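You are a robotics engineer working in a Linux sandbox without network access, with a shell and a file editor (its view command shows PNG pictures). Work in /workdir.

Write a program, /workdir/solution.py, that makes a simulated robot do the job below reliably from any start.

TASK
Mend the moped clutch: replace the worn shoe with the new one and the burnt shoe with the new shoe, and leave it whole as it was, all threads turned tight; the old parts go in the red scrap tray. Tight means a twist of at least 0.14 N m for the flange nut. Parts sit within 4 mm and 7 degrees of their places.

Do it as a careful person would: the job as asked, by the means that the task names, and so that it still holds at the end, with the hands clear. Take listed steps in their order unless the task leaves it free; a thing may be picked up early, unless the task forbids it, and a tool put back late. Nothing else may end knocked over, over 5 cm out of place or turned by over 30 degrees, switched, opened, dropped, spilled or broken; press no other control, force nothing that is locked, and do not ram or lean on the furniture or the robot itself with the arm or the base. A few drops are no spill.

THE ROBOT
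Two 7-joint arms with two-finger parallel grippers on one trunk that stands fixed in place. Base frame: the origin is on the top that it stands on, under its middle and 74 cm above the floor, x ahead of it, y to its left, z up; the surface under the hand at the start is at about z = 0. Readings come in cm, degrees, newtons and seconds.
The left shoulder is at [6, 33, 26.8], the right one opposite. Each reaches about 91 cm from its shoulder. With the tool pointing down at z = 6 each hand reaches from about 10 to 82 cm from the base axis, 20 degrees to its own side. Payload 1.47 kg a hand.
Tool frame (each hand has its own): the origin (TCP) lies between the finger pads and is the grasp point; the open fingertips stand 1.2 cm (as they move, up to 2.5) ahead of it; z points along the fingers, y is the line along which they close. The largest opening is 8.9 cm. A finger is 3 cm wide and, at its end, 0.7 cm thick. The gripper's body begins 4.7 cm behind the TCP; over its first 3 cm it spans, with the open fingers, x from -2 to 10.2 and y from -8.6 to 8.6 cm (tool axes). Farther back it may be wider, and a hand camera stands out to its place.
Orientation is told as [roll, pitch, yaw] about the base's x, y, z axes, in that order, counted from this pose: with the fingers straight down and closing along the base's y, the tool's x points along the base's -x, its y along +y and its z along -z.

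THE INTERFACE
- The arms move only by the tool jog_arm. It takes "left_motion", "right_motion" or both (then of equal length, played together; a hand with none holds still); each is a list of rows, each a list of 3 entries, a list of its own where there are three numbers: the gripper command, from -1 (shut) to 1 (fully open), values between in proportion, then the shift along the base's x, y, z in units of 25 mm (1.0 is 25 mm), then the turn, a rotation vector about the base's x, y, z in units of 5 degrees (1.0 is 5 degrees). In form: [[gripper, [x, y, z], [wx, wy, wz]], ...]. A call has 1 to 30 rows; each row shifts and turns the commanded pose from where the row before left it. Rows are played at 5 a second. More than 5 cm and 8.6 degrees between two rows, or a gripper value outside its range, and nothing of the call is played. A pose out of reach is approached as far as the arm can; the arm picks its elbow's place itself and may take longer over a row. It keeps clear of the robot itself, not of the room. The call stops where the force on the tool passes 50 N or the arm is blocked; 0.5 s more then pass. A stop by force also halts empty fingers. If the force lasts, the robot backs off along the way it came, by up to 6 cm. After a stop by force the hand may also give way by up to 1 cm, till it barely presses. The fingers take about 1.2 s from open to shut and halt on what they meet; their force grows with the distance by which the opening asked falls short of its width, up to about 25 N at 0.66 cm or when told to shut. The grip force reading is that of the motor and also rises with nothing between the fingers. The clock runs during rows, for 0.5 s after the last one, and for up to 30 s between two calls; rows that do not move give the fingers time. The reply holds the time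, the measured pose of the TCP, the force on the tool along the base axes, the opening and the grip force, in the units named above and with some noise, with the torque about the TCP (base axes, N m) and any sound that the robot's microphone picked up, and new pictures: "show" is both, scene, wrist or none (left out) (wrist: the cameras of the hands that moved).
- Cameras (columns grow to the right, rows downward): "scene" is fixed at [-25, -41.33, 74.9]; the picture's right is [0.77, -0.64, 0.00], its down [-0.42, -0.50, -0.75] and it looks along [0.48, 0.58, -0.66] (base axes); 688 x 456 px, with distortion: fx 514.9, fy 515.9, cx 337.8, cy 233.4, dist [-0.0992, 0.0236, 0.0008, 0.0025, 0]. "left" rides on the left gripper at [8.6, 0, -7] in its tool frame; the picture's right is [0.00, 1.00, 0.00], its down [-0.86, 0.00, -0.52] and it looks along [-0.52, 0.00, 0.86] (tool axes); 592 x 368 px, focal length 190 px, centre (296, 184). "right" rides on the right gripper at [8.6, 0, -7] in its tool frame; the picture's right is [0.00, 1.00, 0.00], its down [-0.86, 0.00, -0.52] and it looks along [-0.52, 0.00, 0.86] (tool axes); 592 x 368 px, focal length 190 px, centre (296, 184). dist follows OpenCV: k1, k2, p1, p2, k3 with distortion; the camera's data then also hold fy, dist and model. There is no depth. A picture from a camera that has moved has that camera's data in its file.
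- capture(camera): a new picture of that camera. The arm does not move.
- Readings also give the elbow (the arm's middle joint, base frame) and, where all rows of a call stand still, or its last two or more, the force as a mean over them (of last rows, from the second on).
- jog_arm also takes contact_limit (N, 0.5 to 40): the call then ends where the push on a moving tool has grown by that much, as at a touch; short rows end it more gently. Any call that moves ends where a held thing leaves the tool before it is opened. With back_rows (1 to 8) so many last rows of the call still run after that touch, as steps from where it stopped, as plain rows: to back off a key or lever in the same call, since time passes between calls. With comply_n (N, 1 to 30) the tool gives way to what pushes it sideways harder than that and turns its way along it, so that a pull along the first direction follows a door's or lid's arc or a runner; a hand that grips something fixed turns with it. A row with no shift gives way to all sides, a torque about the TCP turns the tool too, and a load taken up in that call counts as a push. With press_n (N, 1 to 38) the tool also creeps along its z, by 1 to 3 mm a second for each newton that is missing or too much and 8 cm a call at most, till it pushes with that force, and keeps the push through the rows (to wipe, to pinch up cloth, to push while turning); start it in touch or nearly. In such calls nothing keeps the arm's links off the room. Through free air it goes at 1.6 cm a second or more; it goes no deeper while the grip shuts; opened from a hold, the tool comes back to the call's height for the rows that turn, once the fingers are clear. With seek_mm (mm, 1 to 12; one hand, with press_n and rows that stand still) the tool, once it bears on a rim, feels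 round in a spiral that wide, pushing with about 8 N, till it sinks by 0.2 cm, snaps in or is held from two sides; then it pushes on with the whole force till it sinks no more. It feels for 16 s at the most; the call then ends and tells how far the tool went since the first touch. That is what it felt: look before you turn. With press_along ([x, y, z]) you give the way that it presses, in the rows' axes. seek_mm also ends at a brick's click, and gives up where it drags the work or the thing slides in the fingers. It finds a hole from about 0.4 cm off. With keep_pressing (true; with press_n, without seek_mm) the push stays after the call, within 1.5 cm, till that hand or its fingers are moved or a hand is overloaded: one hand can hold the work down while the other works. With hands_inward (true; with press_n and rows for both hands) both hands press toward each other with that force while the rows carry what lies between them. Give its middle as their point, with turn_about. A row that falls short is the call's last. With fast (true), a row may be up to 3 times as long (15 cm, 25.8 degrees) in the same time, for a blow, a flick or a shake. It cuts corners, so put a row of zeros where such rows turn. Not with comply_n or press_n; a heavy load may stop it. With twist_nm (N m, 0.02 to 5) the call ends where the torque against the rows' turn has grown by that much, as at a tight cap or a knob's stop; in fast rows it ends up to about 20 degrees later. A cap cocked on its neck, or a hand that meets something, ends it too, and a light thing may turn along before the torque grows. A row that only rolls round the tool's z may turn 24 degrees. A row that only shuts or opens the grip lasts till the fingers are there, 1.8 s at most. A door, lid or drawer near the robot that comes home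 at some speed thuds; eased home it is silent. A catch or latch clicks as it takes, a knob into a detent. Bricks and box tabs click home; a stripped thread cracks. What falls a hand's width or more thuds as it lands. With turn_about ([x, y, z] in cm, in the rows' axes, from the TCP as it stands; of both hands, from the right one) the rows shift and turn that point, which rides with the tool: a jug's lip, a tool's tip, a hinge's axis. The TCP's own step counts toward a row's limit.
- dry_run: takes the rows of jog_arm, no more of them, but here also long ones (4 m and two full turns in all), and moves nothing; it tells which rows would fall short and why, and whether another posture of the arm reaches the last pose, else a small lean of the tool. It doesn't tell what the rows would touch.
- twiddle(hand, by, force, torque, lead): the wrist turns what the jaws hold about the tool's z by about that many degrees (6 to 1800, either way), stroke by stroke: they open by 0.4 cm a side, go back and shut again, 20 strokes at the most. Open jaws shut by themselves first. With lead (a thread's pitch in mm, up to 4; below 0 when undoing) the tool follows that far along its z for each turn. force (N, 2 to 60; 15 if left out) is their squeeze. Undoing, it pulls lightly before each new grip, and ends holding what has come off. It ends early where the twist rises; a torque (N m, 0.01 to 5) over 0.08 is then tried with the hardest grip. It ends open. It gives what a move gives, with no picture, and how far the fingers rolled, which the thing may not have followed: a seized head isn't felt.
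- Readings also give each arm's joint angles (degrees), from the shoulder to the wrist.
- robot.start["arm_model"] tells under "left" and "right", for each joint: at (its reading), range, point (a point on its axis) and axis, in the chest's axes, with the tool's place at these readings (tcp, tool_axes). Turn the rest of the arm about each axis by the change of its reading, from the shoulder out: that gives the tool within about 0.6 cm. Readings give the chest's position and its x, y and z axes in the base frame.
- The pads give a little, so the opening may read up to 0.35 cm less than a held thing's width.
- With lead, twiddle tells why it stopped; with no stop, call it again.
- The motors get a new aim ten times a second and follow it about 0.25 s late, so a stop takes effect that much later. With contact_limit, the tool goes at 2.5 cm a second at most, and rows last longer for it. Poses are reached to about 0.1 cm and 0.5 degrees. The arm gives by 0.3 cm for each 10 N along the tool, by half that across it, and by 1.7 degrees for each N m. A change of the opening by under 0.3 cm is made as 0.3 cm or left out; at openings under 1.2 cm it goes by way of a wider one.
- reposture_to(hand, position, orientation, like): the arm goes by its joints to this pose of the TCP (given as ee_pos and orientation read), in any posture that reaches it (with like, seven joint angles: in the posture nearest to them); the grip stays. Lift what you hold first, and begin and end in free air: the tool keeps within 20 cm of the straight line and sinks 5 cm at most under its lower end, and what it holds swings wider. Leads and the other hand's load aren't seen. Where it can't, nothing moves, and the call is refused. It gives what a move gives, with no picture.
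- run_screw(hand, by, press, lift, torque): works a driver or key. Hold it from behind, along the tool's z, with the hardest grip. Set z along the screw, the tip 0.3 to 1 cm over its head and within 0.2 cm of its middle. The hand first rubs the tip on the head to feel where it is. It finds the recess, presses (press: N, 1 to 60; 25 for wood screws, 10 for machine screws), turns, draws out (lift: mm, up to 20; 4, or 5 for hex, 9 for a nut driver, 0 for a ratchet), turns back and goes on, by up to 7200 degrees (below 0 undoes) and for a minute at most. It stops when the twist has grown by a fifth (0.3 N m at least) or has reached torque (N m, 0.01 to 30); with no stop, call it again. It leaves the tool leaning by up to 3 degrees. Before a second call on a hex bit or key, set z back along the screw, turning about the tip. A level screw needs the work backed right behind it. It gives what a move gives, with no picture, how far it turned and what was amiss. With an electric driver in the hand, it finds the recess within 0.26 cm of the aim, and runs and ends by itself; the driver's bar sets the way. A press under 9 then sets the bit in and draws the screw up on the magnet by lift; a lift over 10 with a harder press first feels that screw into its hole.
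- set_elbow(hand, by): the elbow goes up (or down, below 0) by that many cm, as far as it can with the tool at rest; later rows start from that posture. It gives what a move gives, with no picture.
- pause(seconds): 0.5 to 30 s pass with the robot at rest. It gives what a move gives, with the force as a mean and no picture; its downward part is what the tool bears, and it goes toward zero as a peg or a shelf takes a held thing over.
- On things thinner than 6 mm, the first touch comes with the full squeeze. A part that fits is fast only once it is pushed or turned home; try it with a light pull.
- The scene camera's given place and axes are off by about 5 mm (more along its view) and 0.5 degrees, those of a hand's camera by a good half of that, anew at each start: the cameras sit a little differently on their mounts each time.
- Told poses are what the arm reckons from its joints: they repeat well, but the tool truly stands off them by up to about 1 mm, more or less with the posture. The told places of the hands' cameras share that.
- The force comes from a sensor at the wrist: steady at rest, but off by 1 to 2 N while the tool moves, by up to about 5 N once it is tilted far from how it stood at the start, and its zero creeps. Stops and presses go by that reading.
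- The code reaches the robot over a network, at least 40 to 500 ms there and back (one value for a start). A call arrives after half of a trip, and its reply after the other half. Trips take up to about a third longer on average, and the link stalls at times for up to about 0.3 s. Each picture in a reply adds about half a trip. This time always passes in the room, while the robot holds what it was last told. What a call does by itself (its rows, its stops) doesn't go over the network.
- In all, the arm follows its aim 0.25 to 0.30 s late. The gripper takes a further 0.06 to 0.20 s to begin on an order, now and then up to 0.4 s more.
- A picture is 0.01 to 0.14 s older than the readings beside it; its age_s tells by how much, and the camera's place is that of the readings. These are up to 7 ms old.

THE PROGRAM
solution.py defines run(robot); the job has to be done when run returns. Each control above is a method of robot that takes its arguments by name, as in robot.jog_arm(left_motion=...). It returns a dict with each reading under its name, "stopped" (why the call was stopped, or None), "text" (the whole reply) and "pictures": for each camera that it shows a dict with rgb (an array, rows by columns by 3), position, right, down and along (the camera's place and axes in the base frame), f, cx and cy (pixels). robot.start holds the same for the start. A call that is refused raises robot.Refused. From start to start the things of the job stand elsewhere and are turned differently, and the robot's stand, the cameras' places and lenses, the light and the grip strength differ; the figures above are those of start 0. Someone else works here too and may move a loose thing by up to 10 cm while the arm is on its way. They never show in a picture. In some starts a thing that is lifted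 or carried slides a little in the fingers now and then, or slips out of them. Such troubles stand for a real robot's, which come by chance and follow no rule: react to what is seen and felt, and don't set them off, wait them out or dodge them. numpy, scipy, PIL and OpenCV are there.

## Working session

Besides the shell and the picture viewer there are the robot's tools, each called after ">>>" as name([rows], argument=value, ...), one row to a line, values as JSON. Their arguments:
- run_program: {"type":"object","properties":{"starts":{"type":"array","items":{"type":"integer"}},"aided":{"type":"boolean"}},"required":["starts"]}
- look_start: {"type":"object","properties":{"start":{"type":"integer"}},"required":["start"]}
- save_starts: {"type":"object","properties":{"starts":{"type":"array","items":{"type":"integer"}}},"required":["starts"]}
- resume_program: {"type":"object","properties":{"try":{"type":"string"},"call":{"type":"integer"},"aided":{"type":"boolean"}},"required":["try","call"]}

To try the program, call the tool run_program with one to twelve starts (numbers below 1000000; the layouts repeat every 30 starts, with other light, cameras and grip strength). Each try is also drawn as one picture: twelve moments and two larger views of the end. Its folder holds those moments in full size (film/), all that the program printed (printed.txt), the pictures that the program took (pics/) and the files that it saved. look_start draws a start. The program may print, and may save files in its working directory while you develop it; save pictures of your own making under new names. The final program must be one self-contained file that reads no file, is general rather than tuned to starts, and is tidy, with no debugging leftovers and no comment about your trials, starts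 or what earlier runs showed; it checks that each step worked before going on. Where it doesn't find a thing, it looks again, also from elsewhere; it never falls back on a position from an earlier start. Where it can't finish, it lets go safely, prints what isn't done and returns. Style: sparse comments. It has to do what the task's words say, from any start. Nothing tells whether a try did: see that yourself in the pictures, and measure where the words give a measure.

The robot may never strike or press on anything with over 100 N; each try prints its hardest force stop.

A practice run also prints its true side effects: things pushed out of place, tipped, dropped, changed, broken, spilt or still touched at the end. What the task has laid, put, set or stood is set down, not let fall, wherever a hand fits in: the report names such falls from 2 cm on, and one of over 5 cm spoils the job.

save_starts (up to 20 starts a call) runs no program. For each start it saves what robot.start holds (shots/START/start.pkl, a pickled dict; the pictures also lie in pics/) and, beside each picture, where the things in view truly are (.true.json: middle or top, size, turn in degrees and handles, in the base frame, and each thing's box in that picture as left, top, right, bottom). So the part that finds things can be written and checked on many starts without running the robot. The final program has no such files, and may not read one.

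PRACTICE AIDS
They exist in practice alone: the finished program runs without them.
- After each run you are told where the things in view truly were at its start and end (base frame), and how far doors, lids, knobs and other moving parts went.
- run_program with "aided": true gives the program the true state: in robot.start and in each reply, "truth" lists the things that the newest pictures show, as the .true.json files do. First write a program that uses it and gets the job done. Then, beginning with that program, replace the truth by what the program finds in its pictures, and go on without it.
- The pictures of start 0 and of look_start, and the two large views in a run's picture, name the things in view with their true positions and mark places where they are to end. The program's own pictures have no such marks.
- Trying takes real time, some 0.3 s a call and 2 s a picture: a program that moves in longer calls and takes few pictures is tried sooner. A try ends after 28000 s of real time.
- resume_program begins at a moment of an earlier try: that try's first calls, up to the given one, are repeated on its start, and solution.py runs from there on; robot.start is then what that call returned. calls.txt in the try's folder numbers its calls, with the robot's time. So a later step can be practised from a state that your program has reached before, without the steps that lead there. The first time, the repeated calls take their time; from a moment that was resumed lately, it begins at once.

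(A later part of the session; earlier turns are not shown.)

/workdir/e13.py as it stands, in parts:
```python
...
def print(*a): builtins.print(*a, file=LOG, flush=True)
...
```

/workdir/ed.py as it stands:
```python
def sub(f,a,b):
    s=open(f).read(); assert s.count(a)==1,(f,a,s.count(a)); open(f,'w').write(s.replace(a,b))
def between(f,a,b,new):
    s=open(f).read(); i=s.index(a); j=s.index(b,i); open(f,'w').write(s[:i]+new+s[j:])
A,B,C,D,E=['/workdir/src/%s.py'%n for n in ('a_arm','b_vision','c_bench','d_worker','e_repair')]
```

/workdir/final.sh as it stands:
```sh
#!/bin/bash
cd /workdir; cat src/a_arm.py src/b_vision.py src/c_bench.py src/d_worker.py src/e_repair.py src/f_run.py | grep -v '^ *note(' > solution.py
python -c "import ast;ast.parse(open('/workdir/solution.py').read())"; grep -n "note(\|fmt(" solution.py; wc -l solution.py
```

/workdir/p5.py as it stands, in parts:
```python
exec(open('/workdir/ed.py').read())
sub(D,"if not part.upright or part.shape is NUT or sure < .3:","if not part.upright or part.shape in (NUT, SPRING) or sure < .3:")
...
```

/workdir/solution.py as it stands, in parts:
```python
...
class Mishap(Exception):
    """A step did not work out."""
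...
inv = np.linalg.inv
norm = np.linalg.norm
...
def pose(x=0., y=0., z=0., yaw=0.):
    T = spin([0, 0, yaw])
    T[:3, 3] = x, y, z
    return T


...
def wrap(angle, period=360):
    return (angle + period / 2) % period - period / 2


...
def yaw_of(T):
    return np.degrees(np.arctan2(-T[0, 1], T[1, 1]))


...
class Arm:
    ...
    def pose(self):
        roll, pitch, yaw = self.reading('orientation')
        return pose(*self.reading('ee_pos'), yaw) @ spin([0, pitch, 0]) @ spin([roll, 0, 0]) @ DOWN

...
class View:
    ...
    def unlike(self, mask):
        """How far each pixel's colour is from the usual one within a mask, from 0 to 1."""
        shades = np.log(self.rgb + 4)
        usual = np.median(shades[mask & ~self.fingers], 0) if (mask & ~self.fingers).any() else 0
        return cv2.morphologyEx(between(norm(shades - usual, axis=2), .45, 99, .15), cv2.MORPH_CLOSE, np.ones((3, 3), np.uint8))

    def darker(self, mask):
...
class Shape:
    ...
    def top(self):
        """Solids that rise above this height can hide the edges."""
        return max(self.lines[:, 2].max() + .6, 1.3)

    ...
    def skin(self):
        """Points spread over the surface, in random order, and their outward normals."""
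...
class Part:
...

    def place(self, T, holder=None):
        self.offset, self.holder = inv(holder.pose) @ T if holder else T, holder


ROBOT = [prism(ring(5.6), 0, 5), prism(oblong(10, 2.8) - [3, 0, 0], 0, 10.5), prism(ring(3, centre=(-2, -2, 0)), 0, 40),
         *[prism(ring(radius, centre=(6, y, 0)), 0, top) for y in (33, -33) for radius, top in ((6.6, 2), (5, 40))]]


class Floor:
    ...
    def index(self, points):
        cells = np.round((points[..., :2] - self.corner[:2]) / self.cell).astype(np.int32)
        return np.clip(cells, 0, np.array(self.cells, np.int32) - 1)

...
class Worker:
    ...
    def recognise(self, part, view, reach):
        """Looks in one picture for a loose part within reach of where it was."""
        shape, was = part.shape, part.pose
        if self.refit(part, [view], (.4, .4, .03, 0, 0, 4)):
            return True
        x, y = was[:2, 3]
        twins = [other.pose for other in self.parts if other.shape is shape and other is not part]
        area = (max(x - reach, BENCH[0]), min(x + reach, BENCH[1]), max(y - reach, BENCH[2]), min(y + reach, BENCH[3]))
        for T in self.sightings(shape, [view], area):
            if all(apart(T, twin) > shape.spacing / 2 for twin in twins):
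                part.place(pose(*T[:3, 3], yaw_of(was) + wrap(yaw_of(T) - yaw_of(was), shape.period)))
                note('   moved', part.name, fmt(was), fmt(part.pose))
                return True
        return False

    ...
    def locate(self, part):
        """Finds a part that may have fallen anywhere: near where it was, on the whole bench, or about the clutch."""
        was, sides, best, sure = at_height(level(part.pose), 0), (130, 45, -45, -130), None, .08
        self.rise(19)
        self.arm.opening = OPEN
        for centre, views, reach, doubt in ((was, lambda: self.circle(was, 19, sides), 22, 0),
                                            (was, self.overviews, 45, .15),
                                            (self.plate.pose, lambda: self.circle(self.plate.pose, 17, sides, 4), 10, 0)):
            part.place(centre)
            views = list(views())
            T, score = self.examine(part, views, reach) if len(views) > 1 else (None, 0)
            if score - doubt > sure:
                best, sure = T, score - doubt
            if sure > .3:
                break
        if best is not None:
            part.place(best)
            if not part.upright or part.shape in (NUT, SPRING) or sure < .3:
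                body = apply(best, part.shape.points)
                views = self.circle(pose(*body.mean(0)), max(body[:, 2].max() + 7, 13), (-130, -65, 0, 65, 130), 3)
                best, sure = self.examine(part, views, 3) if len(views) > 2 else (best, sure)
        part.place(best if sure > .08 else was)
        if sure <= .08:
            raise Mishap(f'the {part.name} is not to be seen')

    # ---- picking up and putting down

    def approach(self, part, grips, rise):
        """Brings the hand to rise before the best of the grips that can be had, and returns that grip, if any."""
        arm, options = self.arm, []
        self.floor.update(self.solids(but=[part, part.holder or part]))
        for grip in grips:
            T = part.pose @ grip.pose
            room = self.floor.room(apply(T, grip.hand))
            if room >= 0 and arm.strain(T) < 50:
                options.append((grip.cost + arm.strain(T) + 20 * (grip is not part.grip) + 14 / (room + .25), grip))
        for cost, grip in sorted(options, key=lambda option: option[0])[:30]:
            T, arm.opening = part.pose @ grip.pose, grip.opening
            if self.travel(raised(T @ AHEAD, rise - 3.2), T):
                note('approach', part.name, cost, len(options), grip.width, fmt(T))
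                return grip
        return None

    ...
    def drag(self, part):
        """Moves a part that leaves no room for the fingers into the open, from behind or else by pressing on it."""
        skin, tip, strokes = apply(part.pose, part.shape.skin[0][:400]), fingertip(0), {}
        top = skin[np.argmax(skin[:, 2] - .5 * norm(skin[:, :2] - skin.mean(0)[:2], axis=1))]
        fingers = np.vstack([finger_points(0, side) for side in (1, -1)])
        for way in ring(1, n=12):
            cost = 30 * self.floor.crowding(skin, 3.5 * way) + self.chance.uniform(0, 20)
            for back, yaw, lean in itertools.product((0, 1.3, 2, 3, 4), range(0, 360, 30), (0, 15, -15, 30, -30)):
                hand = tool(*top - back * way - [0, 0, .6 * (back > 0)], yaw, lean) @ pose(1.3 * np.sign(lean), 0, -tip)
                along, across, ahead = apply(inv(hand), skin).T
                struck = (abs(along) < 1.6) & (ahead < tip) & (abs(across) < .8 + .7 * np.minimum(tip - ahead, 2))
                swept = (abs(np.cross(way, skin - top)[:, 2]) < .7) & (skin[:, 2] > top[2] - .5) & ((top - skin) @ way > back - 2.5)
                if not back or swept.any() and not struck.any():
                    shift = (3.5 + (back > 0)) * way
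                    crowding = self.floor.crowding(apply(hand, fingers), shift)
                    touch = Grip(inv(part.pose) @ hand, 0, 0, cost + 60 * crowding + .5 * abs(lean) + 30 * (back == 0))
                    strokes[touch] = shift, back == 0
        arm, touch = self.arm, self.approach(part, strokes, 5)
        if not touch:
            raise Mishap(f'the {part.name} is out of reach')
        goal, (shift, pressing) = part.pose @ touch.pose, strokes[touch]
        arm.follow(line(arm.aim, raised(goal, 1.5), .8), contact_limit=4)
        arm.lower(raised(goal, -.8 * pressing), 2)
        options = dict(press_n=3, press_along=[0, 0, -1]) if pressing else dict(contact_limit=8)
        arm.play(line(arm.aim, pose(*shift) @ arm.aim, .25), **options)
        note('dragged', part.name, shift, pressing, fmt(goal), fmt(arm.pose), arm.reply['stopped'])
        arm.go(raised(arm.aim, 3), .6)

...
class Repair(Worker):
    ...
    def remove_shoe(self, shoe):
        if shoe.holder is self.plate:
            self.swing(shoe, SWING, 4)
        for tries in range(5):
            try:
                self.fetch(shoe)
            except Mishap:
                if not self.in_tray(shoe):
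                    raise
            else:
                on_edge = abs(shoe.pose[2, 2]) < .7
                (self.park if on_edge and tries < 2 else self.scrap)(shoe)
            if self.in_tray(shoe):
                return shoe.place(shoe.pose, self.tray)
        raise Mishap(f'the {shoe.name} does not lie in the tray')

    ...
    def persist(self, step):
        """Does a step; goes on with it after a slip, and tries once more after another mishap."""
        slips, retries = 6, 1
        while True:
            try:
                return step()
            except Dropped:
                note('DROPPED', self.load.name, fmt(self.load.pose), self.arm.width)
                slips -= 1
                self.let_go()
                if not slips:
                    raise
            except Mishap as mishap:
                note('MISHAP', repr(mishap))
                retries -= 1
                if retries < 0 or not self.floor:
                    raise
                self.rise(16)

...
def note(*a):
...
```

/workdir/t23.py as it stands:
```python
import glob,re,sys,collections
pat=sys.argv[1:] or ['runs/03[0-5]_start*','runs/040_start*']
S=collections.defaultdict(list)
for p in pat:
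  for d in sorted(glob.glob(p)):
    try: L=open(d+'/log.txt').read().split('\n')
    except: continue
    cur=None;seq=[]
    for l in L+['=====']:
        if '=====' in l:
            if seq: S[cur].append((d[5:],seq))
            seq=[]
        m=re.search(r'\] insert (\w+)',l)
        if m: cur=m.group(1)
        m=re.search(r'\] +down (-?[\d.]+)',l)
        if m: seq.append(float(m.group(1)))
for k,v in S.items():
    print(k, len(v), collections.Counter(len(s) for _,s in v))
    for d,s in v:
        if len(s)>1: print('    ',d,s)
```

>>> run_program(starts=[0,14,3,27,8,21], aided=true)

```text
start 0: the program ran to its end; ended at 982 s after 429 calls; force stops 0; side effects: none; picture: runs/043_start0/film.png
truly, at the start (base frame, cm): new shoe middle [13.9, 17.9, 1.4], turned -110.0 degrees; new shoe middle [26.7, 22.9, 1.4], turned -31.0 degrees; blue shoe spring middle [14.3, 0.3, 5.9], turned 175.0 degrees; clutch bell middle [14.5, 3.0, 6.1], turned -90.0 degrees; flange nut middle [14.5, 3.0, 9.3], turned -90.0 degrees; worn shoe middle [16.4, 2.8, 4.9], turned -90.0 degrees; burnt shoe middle [12.6, 3.2, 4.9], turned 90.0 degrees; red scrap tray top [15.5, -16.5, 0.4], turned -90.0 degrees; clutch leaflet middle [46.2, 2.8, 13.3], turned -91.0 degrees; red scrap tray middle [15.5, -16.5, 1.3], turned -90.0 degrees; red plug cap middle [26.4, 43.8, 3.4], turned -90.0 degrees; long head nut middle [21.0, 40.6, 2.1], turned -90.0 degrees
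truly, at the end (base frame, cm): new shoe middle [16.4, 2.9, 4.9], turned -90.0 degrees; new shoe middle [12.5, 3.2, 4.9], turned 90.0 degrees; blue shoe spring middle [14.6, 5.7, 5.9], turned 176.0 degrees; blue shoe spring middle [14.2, 0.3, 5.9], turned 176.0 degrees; clutch bell middle [14.5, 3.0, 6.1], turned -90.0 degrees; flange nut middle [14.5, 3.0, 9.3], turned -95.0 degrees; worn shoe middle [19.9, -17.8, 1.8], turned 136.0 degrees; burnt shoe middle [13.8, -16.2, 1.8], turned 90.0 degrees; red scrap tray top [15.5, -16.5, 0.4], turned -90.0 degrees; red scrap tray middle [15.5, -16.5, 1.3], turned -90.0 degrees; clutch leaflet middle [46.2, 2.8, 13.3], turned -91.0 degrees; thick washer middle [15.8, 40.6, 2.1], turned -90.0 degrees; hollow dowel middle [10.6, 40.6, 1.6], turned -90.0 degrees; long head nut middle [21.0, 40.6, 2.1], turned -90.0 degrees
END

start 14: the program ran to its end; ended at 997 s after 433 calls; force stops 0; side effects: none; picture: runs/043_start14/film.png
truly, at the start (base frame, cm): new shoe middle [34.4, 18.6, 1.4], turned 91.0 degrees; new shoe middle [20.8, 19.0, 1.4], turned -10.0 degrees; blue shoe spring middle [29.7, 5.7, 5.9], turned 175.0 degrees; blue shoe spring middle [29.3, 0.3, 5.9], turned 175.0 degrees; clutch bell middle [29.5, 3.0, 6.1], turned -90.0 degrees; flange nut middle [29.5, 3.0, 9.3], turned -90.0 degrees; worn shoe middle [31.4, 2.8, 4.9], turned -90.0 degrees; burnt shoe middle [27.6, 3.2, 4.9], turned 90.0 degrees; red scrap tray top [30.5, -16.5, 0.4], turned -90.0 degrees; clutch leaflet middle [61.6, 9.8, 13.3], turned -86.0 degrees; long head nut middle [36.0, 40.6, 2.1], turned -90.0 degrees; red plug cap middle [41.4, 43.8, 3.4], turned -90.0 degrees; thick washer middle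 [30.8, 40.6, 2.1], turned -90.0 degrees; red scrap tray middle [30.5, -16.5, 1.3], turned -90.0 degrees; long head nut middle [36.0, 45.0, 2.1], turned -90.0 degrees; hollow dowel middle [25.6, 40.6, 1.6], turned -90.0 degrees
truly, at the end (base frame, cm): new shoe middle [31.5, 2.9, 4.9], turned -90.0 degrees; new shoe middle [27.6, 3.1, 4.9], turned 91.0 degrees; blue shoe spring middle [29.7, 5.6, 5.9], turned 176.0 degrees; blue shoe spring middle [29.3, 0.2, 5.9], turned 177.0 degrees; clutch bell middle [29.5, 3.0, 6.1], turned -90.0 degrees; flange nut middle [29.5, 3.0, 9.3], turned -97.0 degrees; worn shoe middle [34.8, -16.4, 1.8], turned 89.0 degrees; burnt shoe middle [28.3, -16.2, 1.8], turned 90.0 degrees; red scrap tray top [30.5, -16.5, 0.4], turned -90.0 degrees; red scrap tray middle [30.5, -16.5, 1.3], turned -90.0 degrees; clutch leaflet middle [61.6, 9.8, 13.3], turned -86.0 degrees; thick washer middle [30.8, 40.6, 2.1], turned -90.0 degrees; hollow dowel middle [25.6, 40.6, 1.6], turned -90.0 degrees; long head nut middle [36.0, 40.6, 2.1], turned -90.0 degrees
END

start 3: the program ran to its end; ended at 896 s after 371 calls; force stops 0; side effects: none; picture: runs/043_start3/film.png
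truly, at the start (base frame, cm): new shoe middle [15.5, 18.9, 1.4], turned 130.0 degrees; new shoe middle [28.3, 6.7, 1.4], turned -69.0 degrees; blue shoe spring middle [14.7, 5.7, 5.9], turned 175.0 degrees; clutch bell middle [14.5, 3.0, 6.1], turned -90.0 degrees; flange nut middle [14.5, 3.0, 9.3], turned -90.0 degrees; worn shoe middle [16.4, 2.8, 4.9], turned -90.0 degrees; burnt shoe middle [12.6, 3.2, 4.9], turned 90.0 degrees; red scrap tray top [15.5, -16.5, 0.4], turned -90.0 degrees; clutch leaflet middle [47.4, 5.4, 13.3], turned -89.0 degrees; red scrap tray middle [15.5, -16.5, 1.3], turned -90.0 degrees; red plug cap middle [26.4, 43.8, 3.4], turned -90.0 degrees; long head nut middle [21.0, 40.6, 2.1], turned -90.0 degrees; thick washer middle [15.8, 40.6, 2.1], turned -90.0 degrees; long head nut middle [21.0, 45.0, 2.1], turned -90.0 degrees
truly, at the end (base frame, cm): new shoe middle [16.5, 2.8, 4.9], turned -90.0 degrees; new shoe middle [12.5, 3.1, 4.9], turned 90.0 degrees; blue shoe spring middle [14.7, 5.7, 5.9], turned 175.0 degrees; blue shoe spring middle [14.2, 0.3, 5.9], turned 174.0 degrees; clutch bell middle [14.5, 3.0, 6.1], turned -90.0 degrees; flange nut middle [14.5, 3.0, 9.3], turned -96.0 degrees; worn shoe middle [19.7, -16.8, 1.8], turned 135.0 degrees; burnt shoe middle [13.3, -15.3, 1.8], turned 90.0 degrees; red scrap tray top [15.5, -16.5, 0.4], turned -90.0 degrees; red scrap tray middle [15.5, -16.5, 1.3], turned -90.0 degrees; clutch leaflet middle [47.4, 5.4, 13.3], turned -89.0 degrees; hollow dowel middle [10.6, 40.6, 1.6], turned -90.0 degrees
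END

start 27: the program ran to its end; ended at 985 s after 427 calls; force stops 0; side effects: none; picture: runs/043_start27/film.png
truly, at the start (base frame, cm): new shoe middle [25.2, -1.8, 1.4], turned 154.0 degrees; new shoe middle [12.3, 21.4, 1.4], turned 68.0 degrees; blue shoe spring middle [14.3, 0.3, 5.9], turned 175.0 degrees; clutch bell middle [14.5, 3.0, 6.1], turned -90.0 degrees; flange nut middle [14.5, 3.0, 9.3], turned -90.0 degrees; worn shoe middle [16.4, 2.8, 4.9], turned -90.0 degrees; burnt shoe middle [12.6, 3.2, 4.9], turned 90.0 degrees; red scrap tray top [15.5, -16.5, 0.4], turned -90.0 degrees; clutch leaflet middle [43.6, 2.9, 13.3], turned -86.0 degrees; red plug cap middle [26.4, 43.8, 3.4], turned -90.0 degrees; long head nut middle [21.0, 40.6, 2.1], turned -90.0 degrees; red scrap tray middle [15.5, -16.5, 1.3], turned -90.0 degrees
truly, at the end (base frame, cm): new shoe middle [12.5, 3.2, 4.9], turned 90.0 degrees; new shoe middle [16.4, 2.9, 4.9], turned -89.0 degrees; blue shoe spring middle [14.7, 5.7, 5.9], turned 176.0 degrees; blue shoe spring middle [14.2, 0.3, 5.9], turned 176.0 degrees; clutch bell middle [14.5, 3.0, 6.1], turned -90.0 degrees; flange nut middle [14.5, 3.0, 9.3], turned -156.0 degrees; worn shoe middle [20.3, -17.9, 1.8], turned 135.0 degrees; burnt shoe middle [13.3, -16.2, 1.8], turned 90.0 degrees; red scrap tray top [15.4, -16.5, 0.4], turned -90.0 degrees; red scrap tray middle [15.4, -16.5, 1.3], turned -90.0 degrees; clutch leaflet middle [43.6, 2.9, 13.3], turned -86.0 degrees; thick washer middle [15.8, 40.6, 2.1], turned -90.0 degrees; hollow dowel middle [10.6, 40.6, 1.6], turned -90.0 degrees; long head nut middle [21.0, 40.6, 2.1], turned -90.0 degrees
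END

start 8: the program ran to its end; ended at 1324 s after 541 calls; force stops 0; side effects: none; picture: runs/043_start8/film.png
truly, at the start (base frame, cm): new shoe middle [13.1, 16.8, 1.4], turned -123.0 degrees; new shoe middle [29.5, 15.7, 1.4], turned -57.0 degrees; blue shoe spring middle [29.7, -4.3, 5.9], turned 175.0 degrees; clutch bell middle [29.5, -7.0, 6.1], turned -90.0 degrees; flange nut middle [29.5, -7.0, 9.3], turned -90.0 degrees; worn shoe middle [31.4, -7.2, 4.9], turned -90.0 degrees; burnt shoe middle [27.6, -6.8, 4.9], turned 90.0 degrees; red scrap tray top [30.5, -26.5, 0.4], turned -90.0 degrees; red plug cap middle [41.4, 33.8, 3.4], turned -90.0 degrees; long head nut middle [36.0, 30.6, 2.1], turned -90.0 degrees; clutch leaflet middle [60.9, -8.3, 13.3], turned -88.0 degrees; thick washer middle [30.8, 30.6, 2.1], turned -90.0 degrees; red scrap tray middle [30.5, -26.5, 1.3], turned -90.0 degrees; long head nut middle [36.0, 35.0, 2.1], turned -90.0 degrees; thick washer middle [30.8, 35.0, 2.1], turned -90.0 degrees; hollow dowel middle [25.6, 30.6, 1.6], turned -90.0 degrees
truly, at the end (base frame, cm): new shoe middle [31.5, -7.1, 4.9], turned -90.0 degrees; new shoe middle [27.6, -6.9, 4.9], turned 91.0 degrees; blue shoe spring middle [29.7, -4.3, 5.9], turned 176.0 degrees; blue shoe spring middle [29.3, -9.8, 5.9], turned 177.0 degrees; clutch bell middle [29.5, -7.0, 6.1], turned 30.0 degrees; flange nut middle [29.5, -7.0, 9.3], turned -95.0 degrees; worn shoe middle [35.4, -27.0, 1.9], turned 82.0 degrees; burnt shoe middle [28.7, -26.3, 1.8], turned 90.0 degrees; red scrap tray top [30.5, -26.5, 0.4], turned -90.0 degrees; red scrap tray middle [30.5, -26.5, 1.3], turned -90.0 degrees; clutch leaflet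 middle [60.9, -8.3, 13.3], turned -88.0 degrees; hollow dowel middle [25.6, 30.6, 1.6], turned -90.0 degrees
END

start 21: the program ran to its end; ended at 851 s after 357 calls; force stops 0; side effects: none; picture: runs/043_start21/film.png
truly, at the start (base frame, cm): new shoe middle [22.3, 22.7, 1.4], turned 45.0 degrees; new shoe middle [31.6, 3.4, 1.4], turned 173.0 degrees; blue shoe spring middle [19.7, 0.7, 5.9], turned 175.0 degrees; clutch bell middle [19.5, -2.0, 6.1], turned -90.0 degrees; flange nut middle [19.5, -2.0, 9.3], turned -90.0 degrees; worn shoe middle [21.4, -2.2, 4.9], turned -90.0 degrees; burnt shoe middle [17.6, -1.8, 4.9], turned 90.0 degrees; red scrap tray top [20.5, -21.5, 0.4], turned -90.0 degrees; clutch leaflet middle [51.6, -9.5, 13.3], turned -87.0 degrees; red scrap tray middle [20.5, -21.5, 1.3], turned -90.0 degrees; red plug cap middle [31.4, 38.8, 3.4], turned -90.0 degrees; long head nut middle [26.0, 35.6, 2.1], turned -90.0 degrees; thick washer middle [20.8, 35.6, 2.1], turned -90.0 degrees; long head nut middle [26.0, 40.0, 2.1], turned -90.0 degrees; thick washer middle [20.8, 40.0, 2.1], turned -90.0 degrees; new spark plug middle [31.4, 46.6, 4.7], turned -90.0 degrees
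truly, at the end (base frame, cm): new shoe middle [17.6, -1.8, 4.9], turned 91.0 degrees; new shoe middle [21.5, -2.1, 4.9], turned -90.0 degrees; blue shoe spring middle [19.7, 0.8, 5.9], turned 176.0 degrees; blue shoe spring middle [19.3, -4.7, 5.9], turned 175.0 degrees; clutch bell middle [19.5, -2.0, 6.1], turned 90.0 degrees; flange nut middle [19.5, -2.0, 9.3], turned -96.0 degrees; worn shoe middle [24.9, -20.2, 1.8], turned 90.0 degrees; burnt shoe middle [18.5, -22.5, 1.8], turned 153.0 degrees; red scrap tray top [20.5, -21.5, 0.4], turned -90.0 degrees; red scrap tray middle [20.5, -21.5, 1.3], turned -90.0 degrees; clutch leaflet middle [51.6, -9.5, 13.3], turned -87.0 degrees; thick washer middle [20.8, 35.6, 2.1], turned -90.0 degrees; hollow dowel middle [15.6, 35.6, 1.6], turned -90.0 degrees
END
```

```bash
cd /workdir && python t23.py 'runs/04[23]_start*'; for r in runs/043_*; do echo == $r; grep "MISHAP\|DROPPED\|missed\|dragged\|sought\|swung False\|gap\|lag\|BAD" $r/log.txt | cut -c1-130 | awk '/BAD/{n++; if(n>2) next} !/BAD/{n=0} {print}' | head -24; done; grep -h twiddle runs/043_*/log.txt | grep -o "stopped.*torque[^;]*" | sort | uniq -c | cut -c1-250
```

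```text
new 20 Counter({1: 16, 2: 4})
     042_start27 [1.78, 1.8]
     043_start0 [1.68, -0.02]
     043_start21 [0.48, 0.03]
     043_start3 [1.65, 1.62]
spring 18 Counter({1: 16, 2: 1, 4: 1})
     042_start0 [0.88, 0.31]
     042_start23 [0.79, 0.85, 0.93, 0.25]
bell 9 Counter({1: 9})
nut 9 Counter({1: 9})
== runs/043_start0
[92 308] DROPPED spring (25.40 -4.05 3.30 y134.7 t0.1,-0.1) 0.0
[262 566] DROPPED new shoe (25.81 20.14 3.28 y-17.1 t0.3,0.2) 0.0
[426 977] gap 0.14
== runs/043_start14
[320 672] missed nut 0.0 -0.06
[325 676] refit nut BAD n9 0.20 d[-0.04  0.06  0.  ] r[0.  0.  0.5]
[374 759] DROPPED nut (19.27 12.59 3.30 y94.1 t-0.1,0.0) 0.0
[430 993] gap -0.13
== runs/043_start21
[59 246] DROPPED bell (21.86 12.48 3.33 y16.8 t0.1,0.3) 0.0
[354 846] gap -0.08
== runs/043_start27
[49 222] DROPPED nut (23.63 11.15 3.33 y-146.8 t-0.3,-0.2) 0.0
[239 541] DROPPED new shoe (28.76 -11.66 4.14 y164.4 t0.0,-0.2) 0.0
[369 758] DROPPED nut (23.99 16.03 3.50 y61.8 t0.2,-0.1) 0.0
[424 980] gap 0.08
== runs/043_start3
[245 556]    sought -0.04 (10.21 7.13 6.19 y-150.7 t-0.9,-0.3) stopped in row 2 (left hand): it sank and bears again, or is held f
[361 736]    sought -0.08 (14.62 2.94 12.09 y-179.7 t0.4,0.1) stopped in row 2 (left hand): it sank and bears again, or is held fr
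[368 891] gap 0.04
== runs/043_start8
[84 307] DROPPED spring (20.79 -13.60 3.30 y178.6 t-0.1,0.2) 0.0
[145 407] DROPPED worn shoe (32.52 -13.74 4.58 y-115.9 t0.1,-0.1) 0.0
[335 731] DROPPED new shoe (26.13 7.97 3.28 y-7.4 t0.1,-0.1) 0.0
[435 904] DROPPED bell (31.49 2.07 9.73 y8.9 t-0.1,-0.2) 0.0
[538 1318] gap -0.05
```

```bash
cd /workdir && grep -h twiddle runs/043_start3/log.txt | tail -2 | cut -c1-420; python - <<'EOF'
exec(open('/workdir/ed.py').read())
sub(C,"""    def place(self, T, holder=None):
        self.offset, self.holder = inv(holder.pose) @ T if holder else T, holder
""","""    def place(self, T, holder=None):
        self.offset, self.holder = inv(holder.pose) @ T if holder else T, holder

    def lay(self, T, was):
        \"\"\"Places it upright at T, in the one of its like-looking turns that is nearest to how it was.\"\"\"
        self.place(pose(*T[:3, 3], yaw_of(was) + wrap(yaw_of(T) - yaw_of(was), self.shape.period)))
""")
sub(D,"                part.place(pose(*T[:3, 3], yaw_of(was) + wrap(yaw_of(T) - yaw_of(was), shape.period)))\n","                part.lay(T, was)\n")
sub(D,"""        if sure <= .08:
            raise Mishap(f'the {part.name} is not to be seen')
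""","""        if sure <= .08:
            raise Mishap(f'the {part.name} is not to be seen')
        if part.upright:
            part.lay(best, was)
""")
EOF
./final.sh; cat > lint.py <<'EOF'
import ast,re,collections
s=open('/workdir/solution.py').read(); t=ast.parse(s)
for n,l in enumerate(s.split('\n'),1):
    if len(l)>125: print('long',n,len(l))
    if '#' in l and not l.lstrip().startswith('# ---'): print('comment',n,l[l.index('#'):])
loads=collections.Counter()
for n in ast.walk(t):
    if isinstance(n,ast.Name) and isinstance(n.ctx,ast.Load): loads[n.id]+=1
    if isinstance(n,ast.Attribute) and isinstance(n.ctx,ast.Load): loads[n.attr]+=1
for n in ast.walk(t):
    if isinstance(n,(ast.FunctionDef,ast.ClassDef)) and not loads[n.name] and not n.name.startswith('__'): print('unused def',n.name)
    if isinstance(n,ast.Attribute) and isinstance(n.ctx,ast.Store) and not loads[n.attr]: print('unused attr',n.attr)
    if isinstance(n,ast.Name) and isinstance(n.ctx,ast.Store) and not loads[n.id] and n.id!='_': print('unused name',n.id)
    if isinstance(n,ast.alias) and not loads[n.asname or n.name]: print('unused import',n.name)
    if isinstance(n,ast.FunctionDef):
        L={m.id for m in ast.walk(n) if isinstance(m,ast.Name) and isinstance(m.ctx,ast.Load)}
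        S={m.id for m in ast.walk(n) if isinstance(m,ast.Name) and isinstance(m.ctx,ast.Store)}|{a.arg for a in n.args.args}
        S|={m.name for m in ast.walk(n) if isinstance(m,ast.ExceptHandler) and m.name}
        for v in S-L-{'_','self'}: print('unused local',n.name,v)
EOF
python lint.py
```

```text
[366 874] twiddle  (14.53 2.94 11.35 y0.1 t0.5,-0.1) 2.64 [ 97. -21. -24. 157. -13.  44. -96.]
[368 891] twiddle the twist at the wrist rose to the torque asked for (14.55 2.95 11.36 y173.6 t0.1,-0.1) 2.64 [ 68. -20.   7. 158.   3.  42.  65.]
1758 solution.py
comment 203 # moving the aim part of the way to the reading works off a steady error without hunting
comment 352 # the mat serves as a colour reference
long 370 128
comment 678 # one of them bears a printed label
comment 716 # it slides through the fingers along its arc
long 1265 132
comment 1368 # the force reading wanders while the tool leans far
unused local spot score
unused def run
unused local approach cost
unused local persist mishap
```

View /workdir/runs/043_start8/film.png

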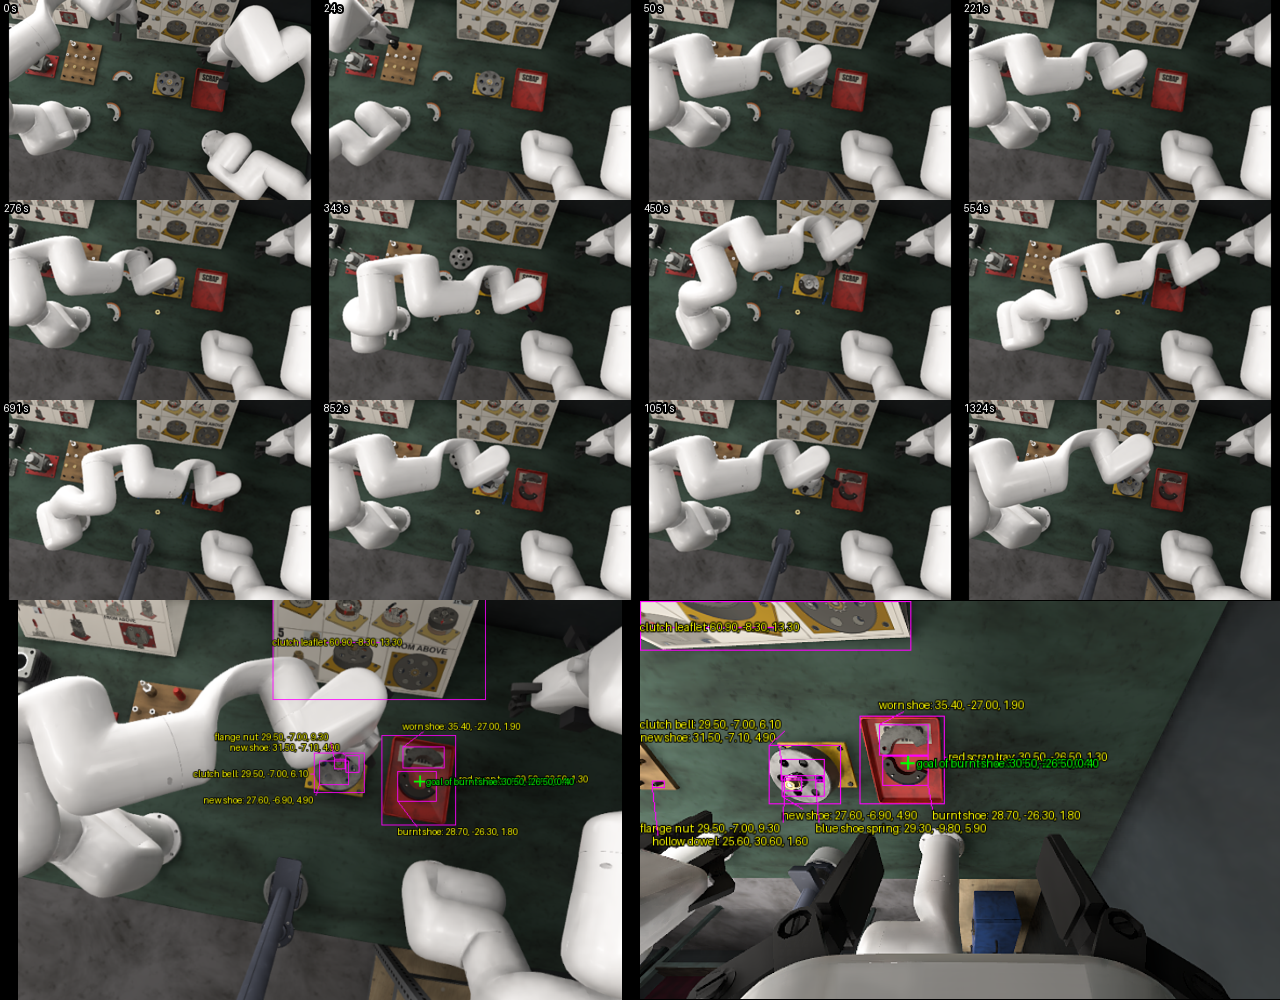

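```bash
cd /workdir && python - <<'EOF'
exec(open('/workdir/ed.py').read())
sub(D,"        for cost, grip in sorted(options,","        for _, grip in sorted(options,")
sub(D,"note('approach', part.name, cost, len(options)","note('approach', part.name, _, len(options)")
sub(E,"""            except Mishap as mishap:
                note('MISHAP', repr(mishap))""","""            except Mishap:
                note('MISHAP', repr(__import__('sys').exc_info()[1]))""")
sub(B,"""        return cv2.morphologyEx(between(norm(shades - usual, axis=2), .45, 99, .15), cv2.MORPH_CLOSE, np.ones((3, 3), np.uint8))
""","""        unlike = between(norm(shades - usual, axis=2), .45, 99, .15)
        return cv2.morphologyEx(unlike, cv2.MORPH_CLOSE, np.ones((3, 3), np.uint8))
""")
sub(D,"""                swept = (abs(np.cross(way, skin - top)[:, 2]) < .7) & (skin[:, 2] > top[2] - .5) & ((top - skin) @ way > back - 2.5)
                if not back or swept.any() and not struck.any():""","""                in_line = (abs(np.cross(way, skin - top)[:, 2]) < .7) & (skin[:, 2] > top[2] - .5)
                if not back or ((top - skin[in_line]) @ way > back - 2.5).any() and not struck.any():""")
EOF
./final.sh; python lint.py | grep -v comment; cp solution.py old/final_1.py
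```

```text
1759 solution.py
unused local spot score
unused def run
```

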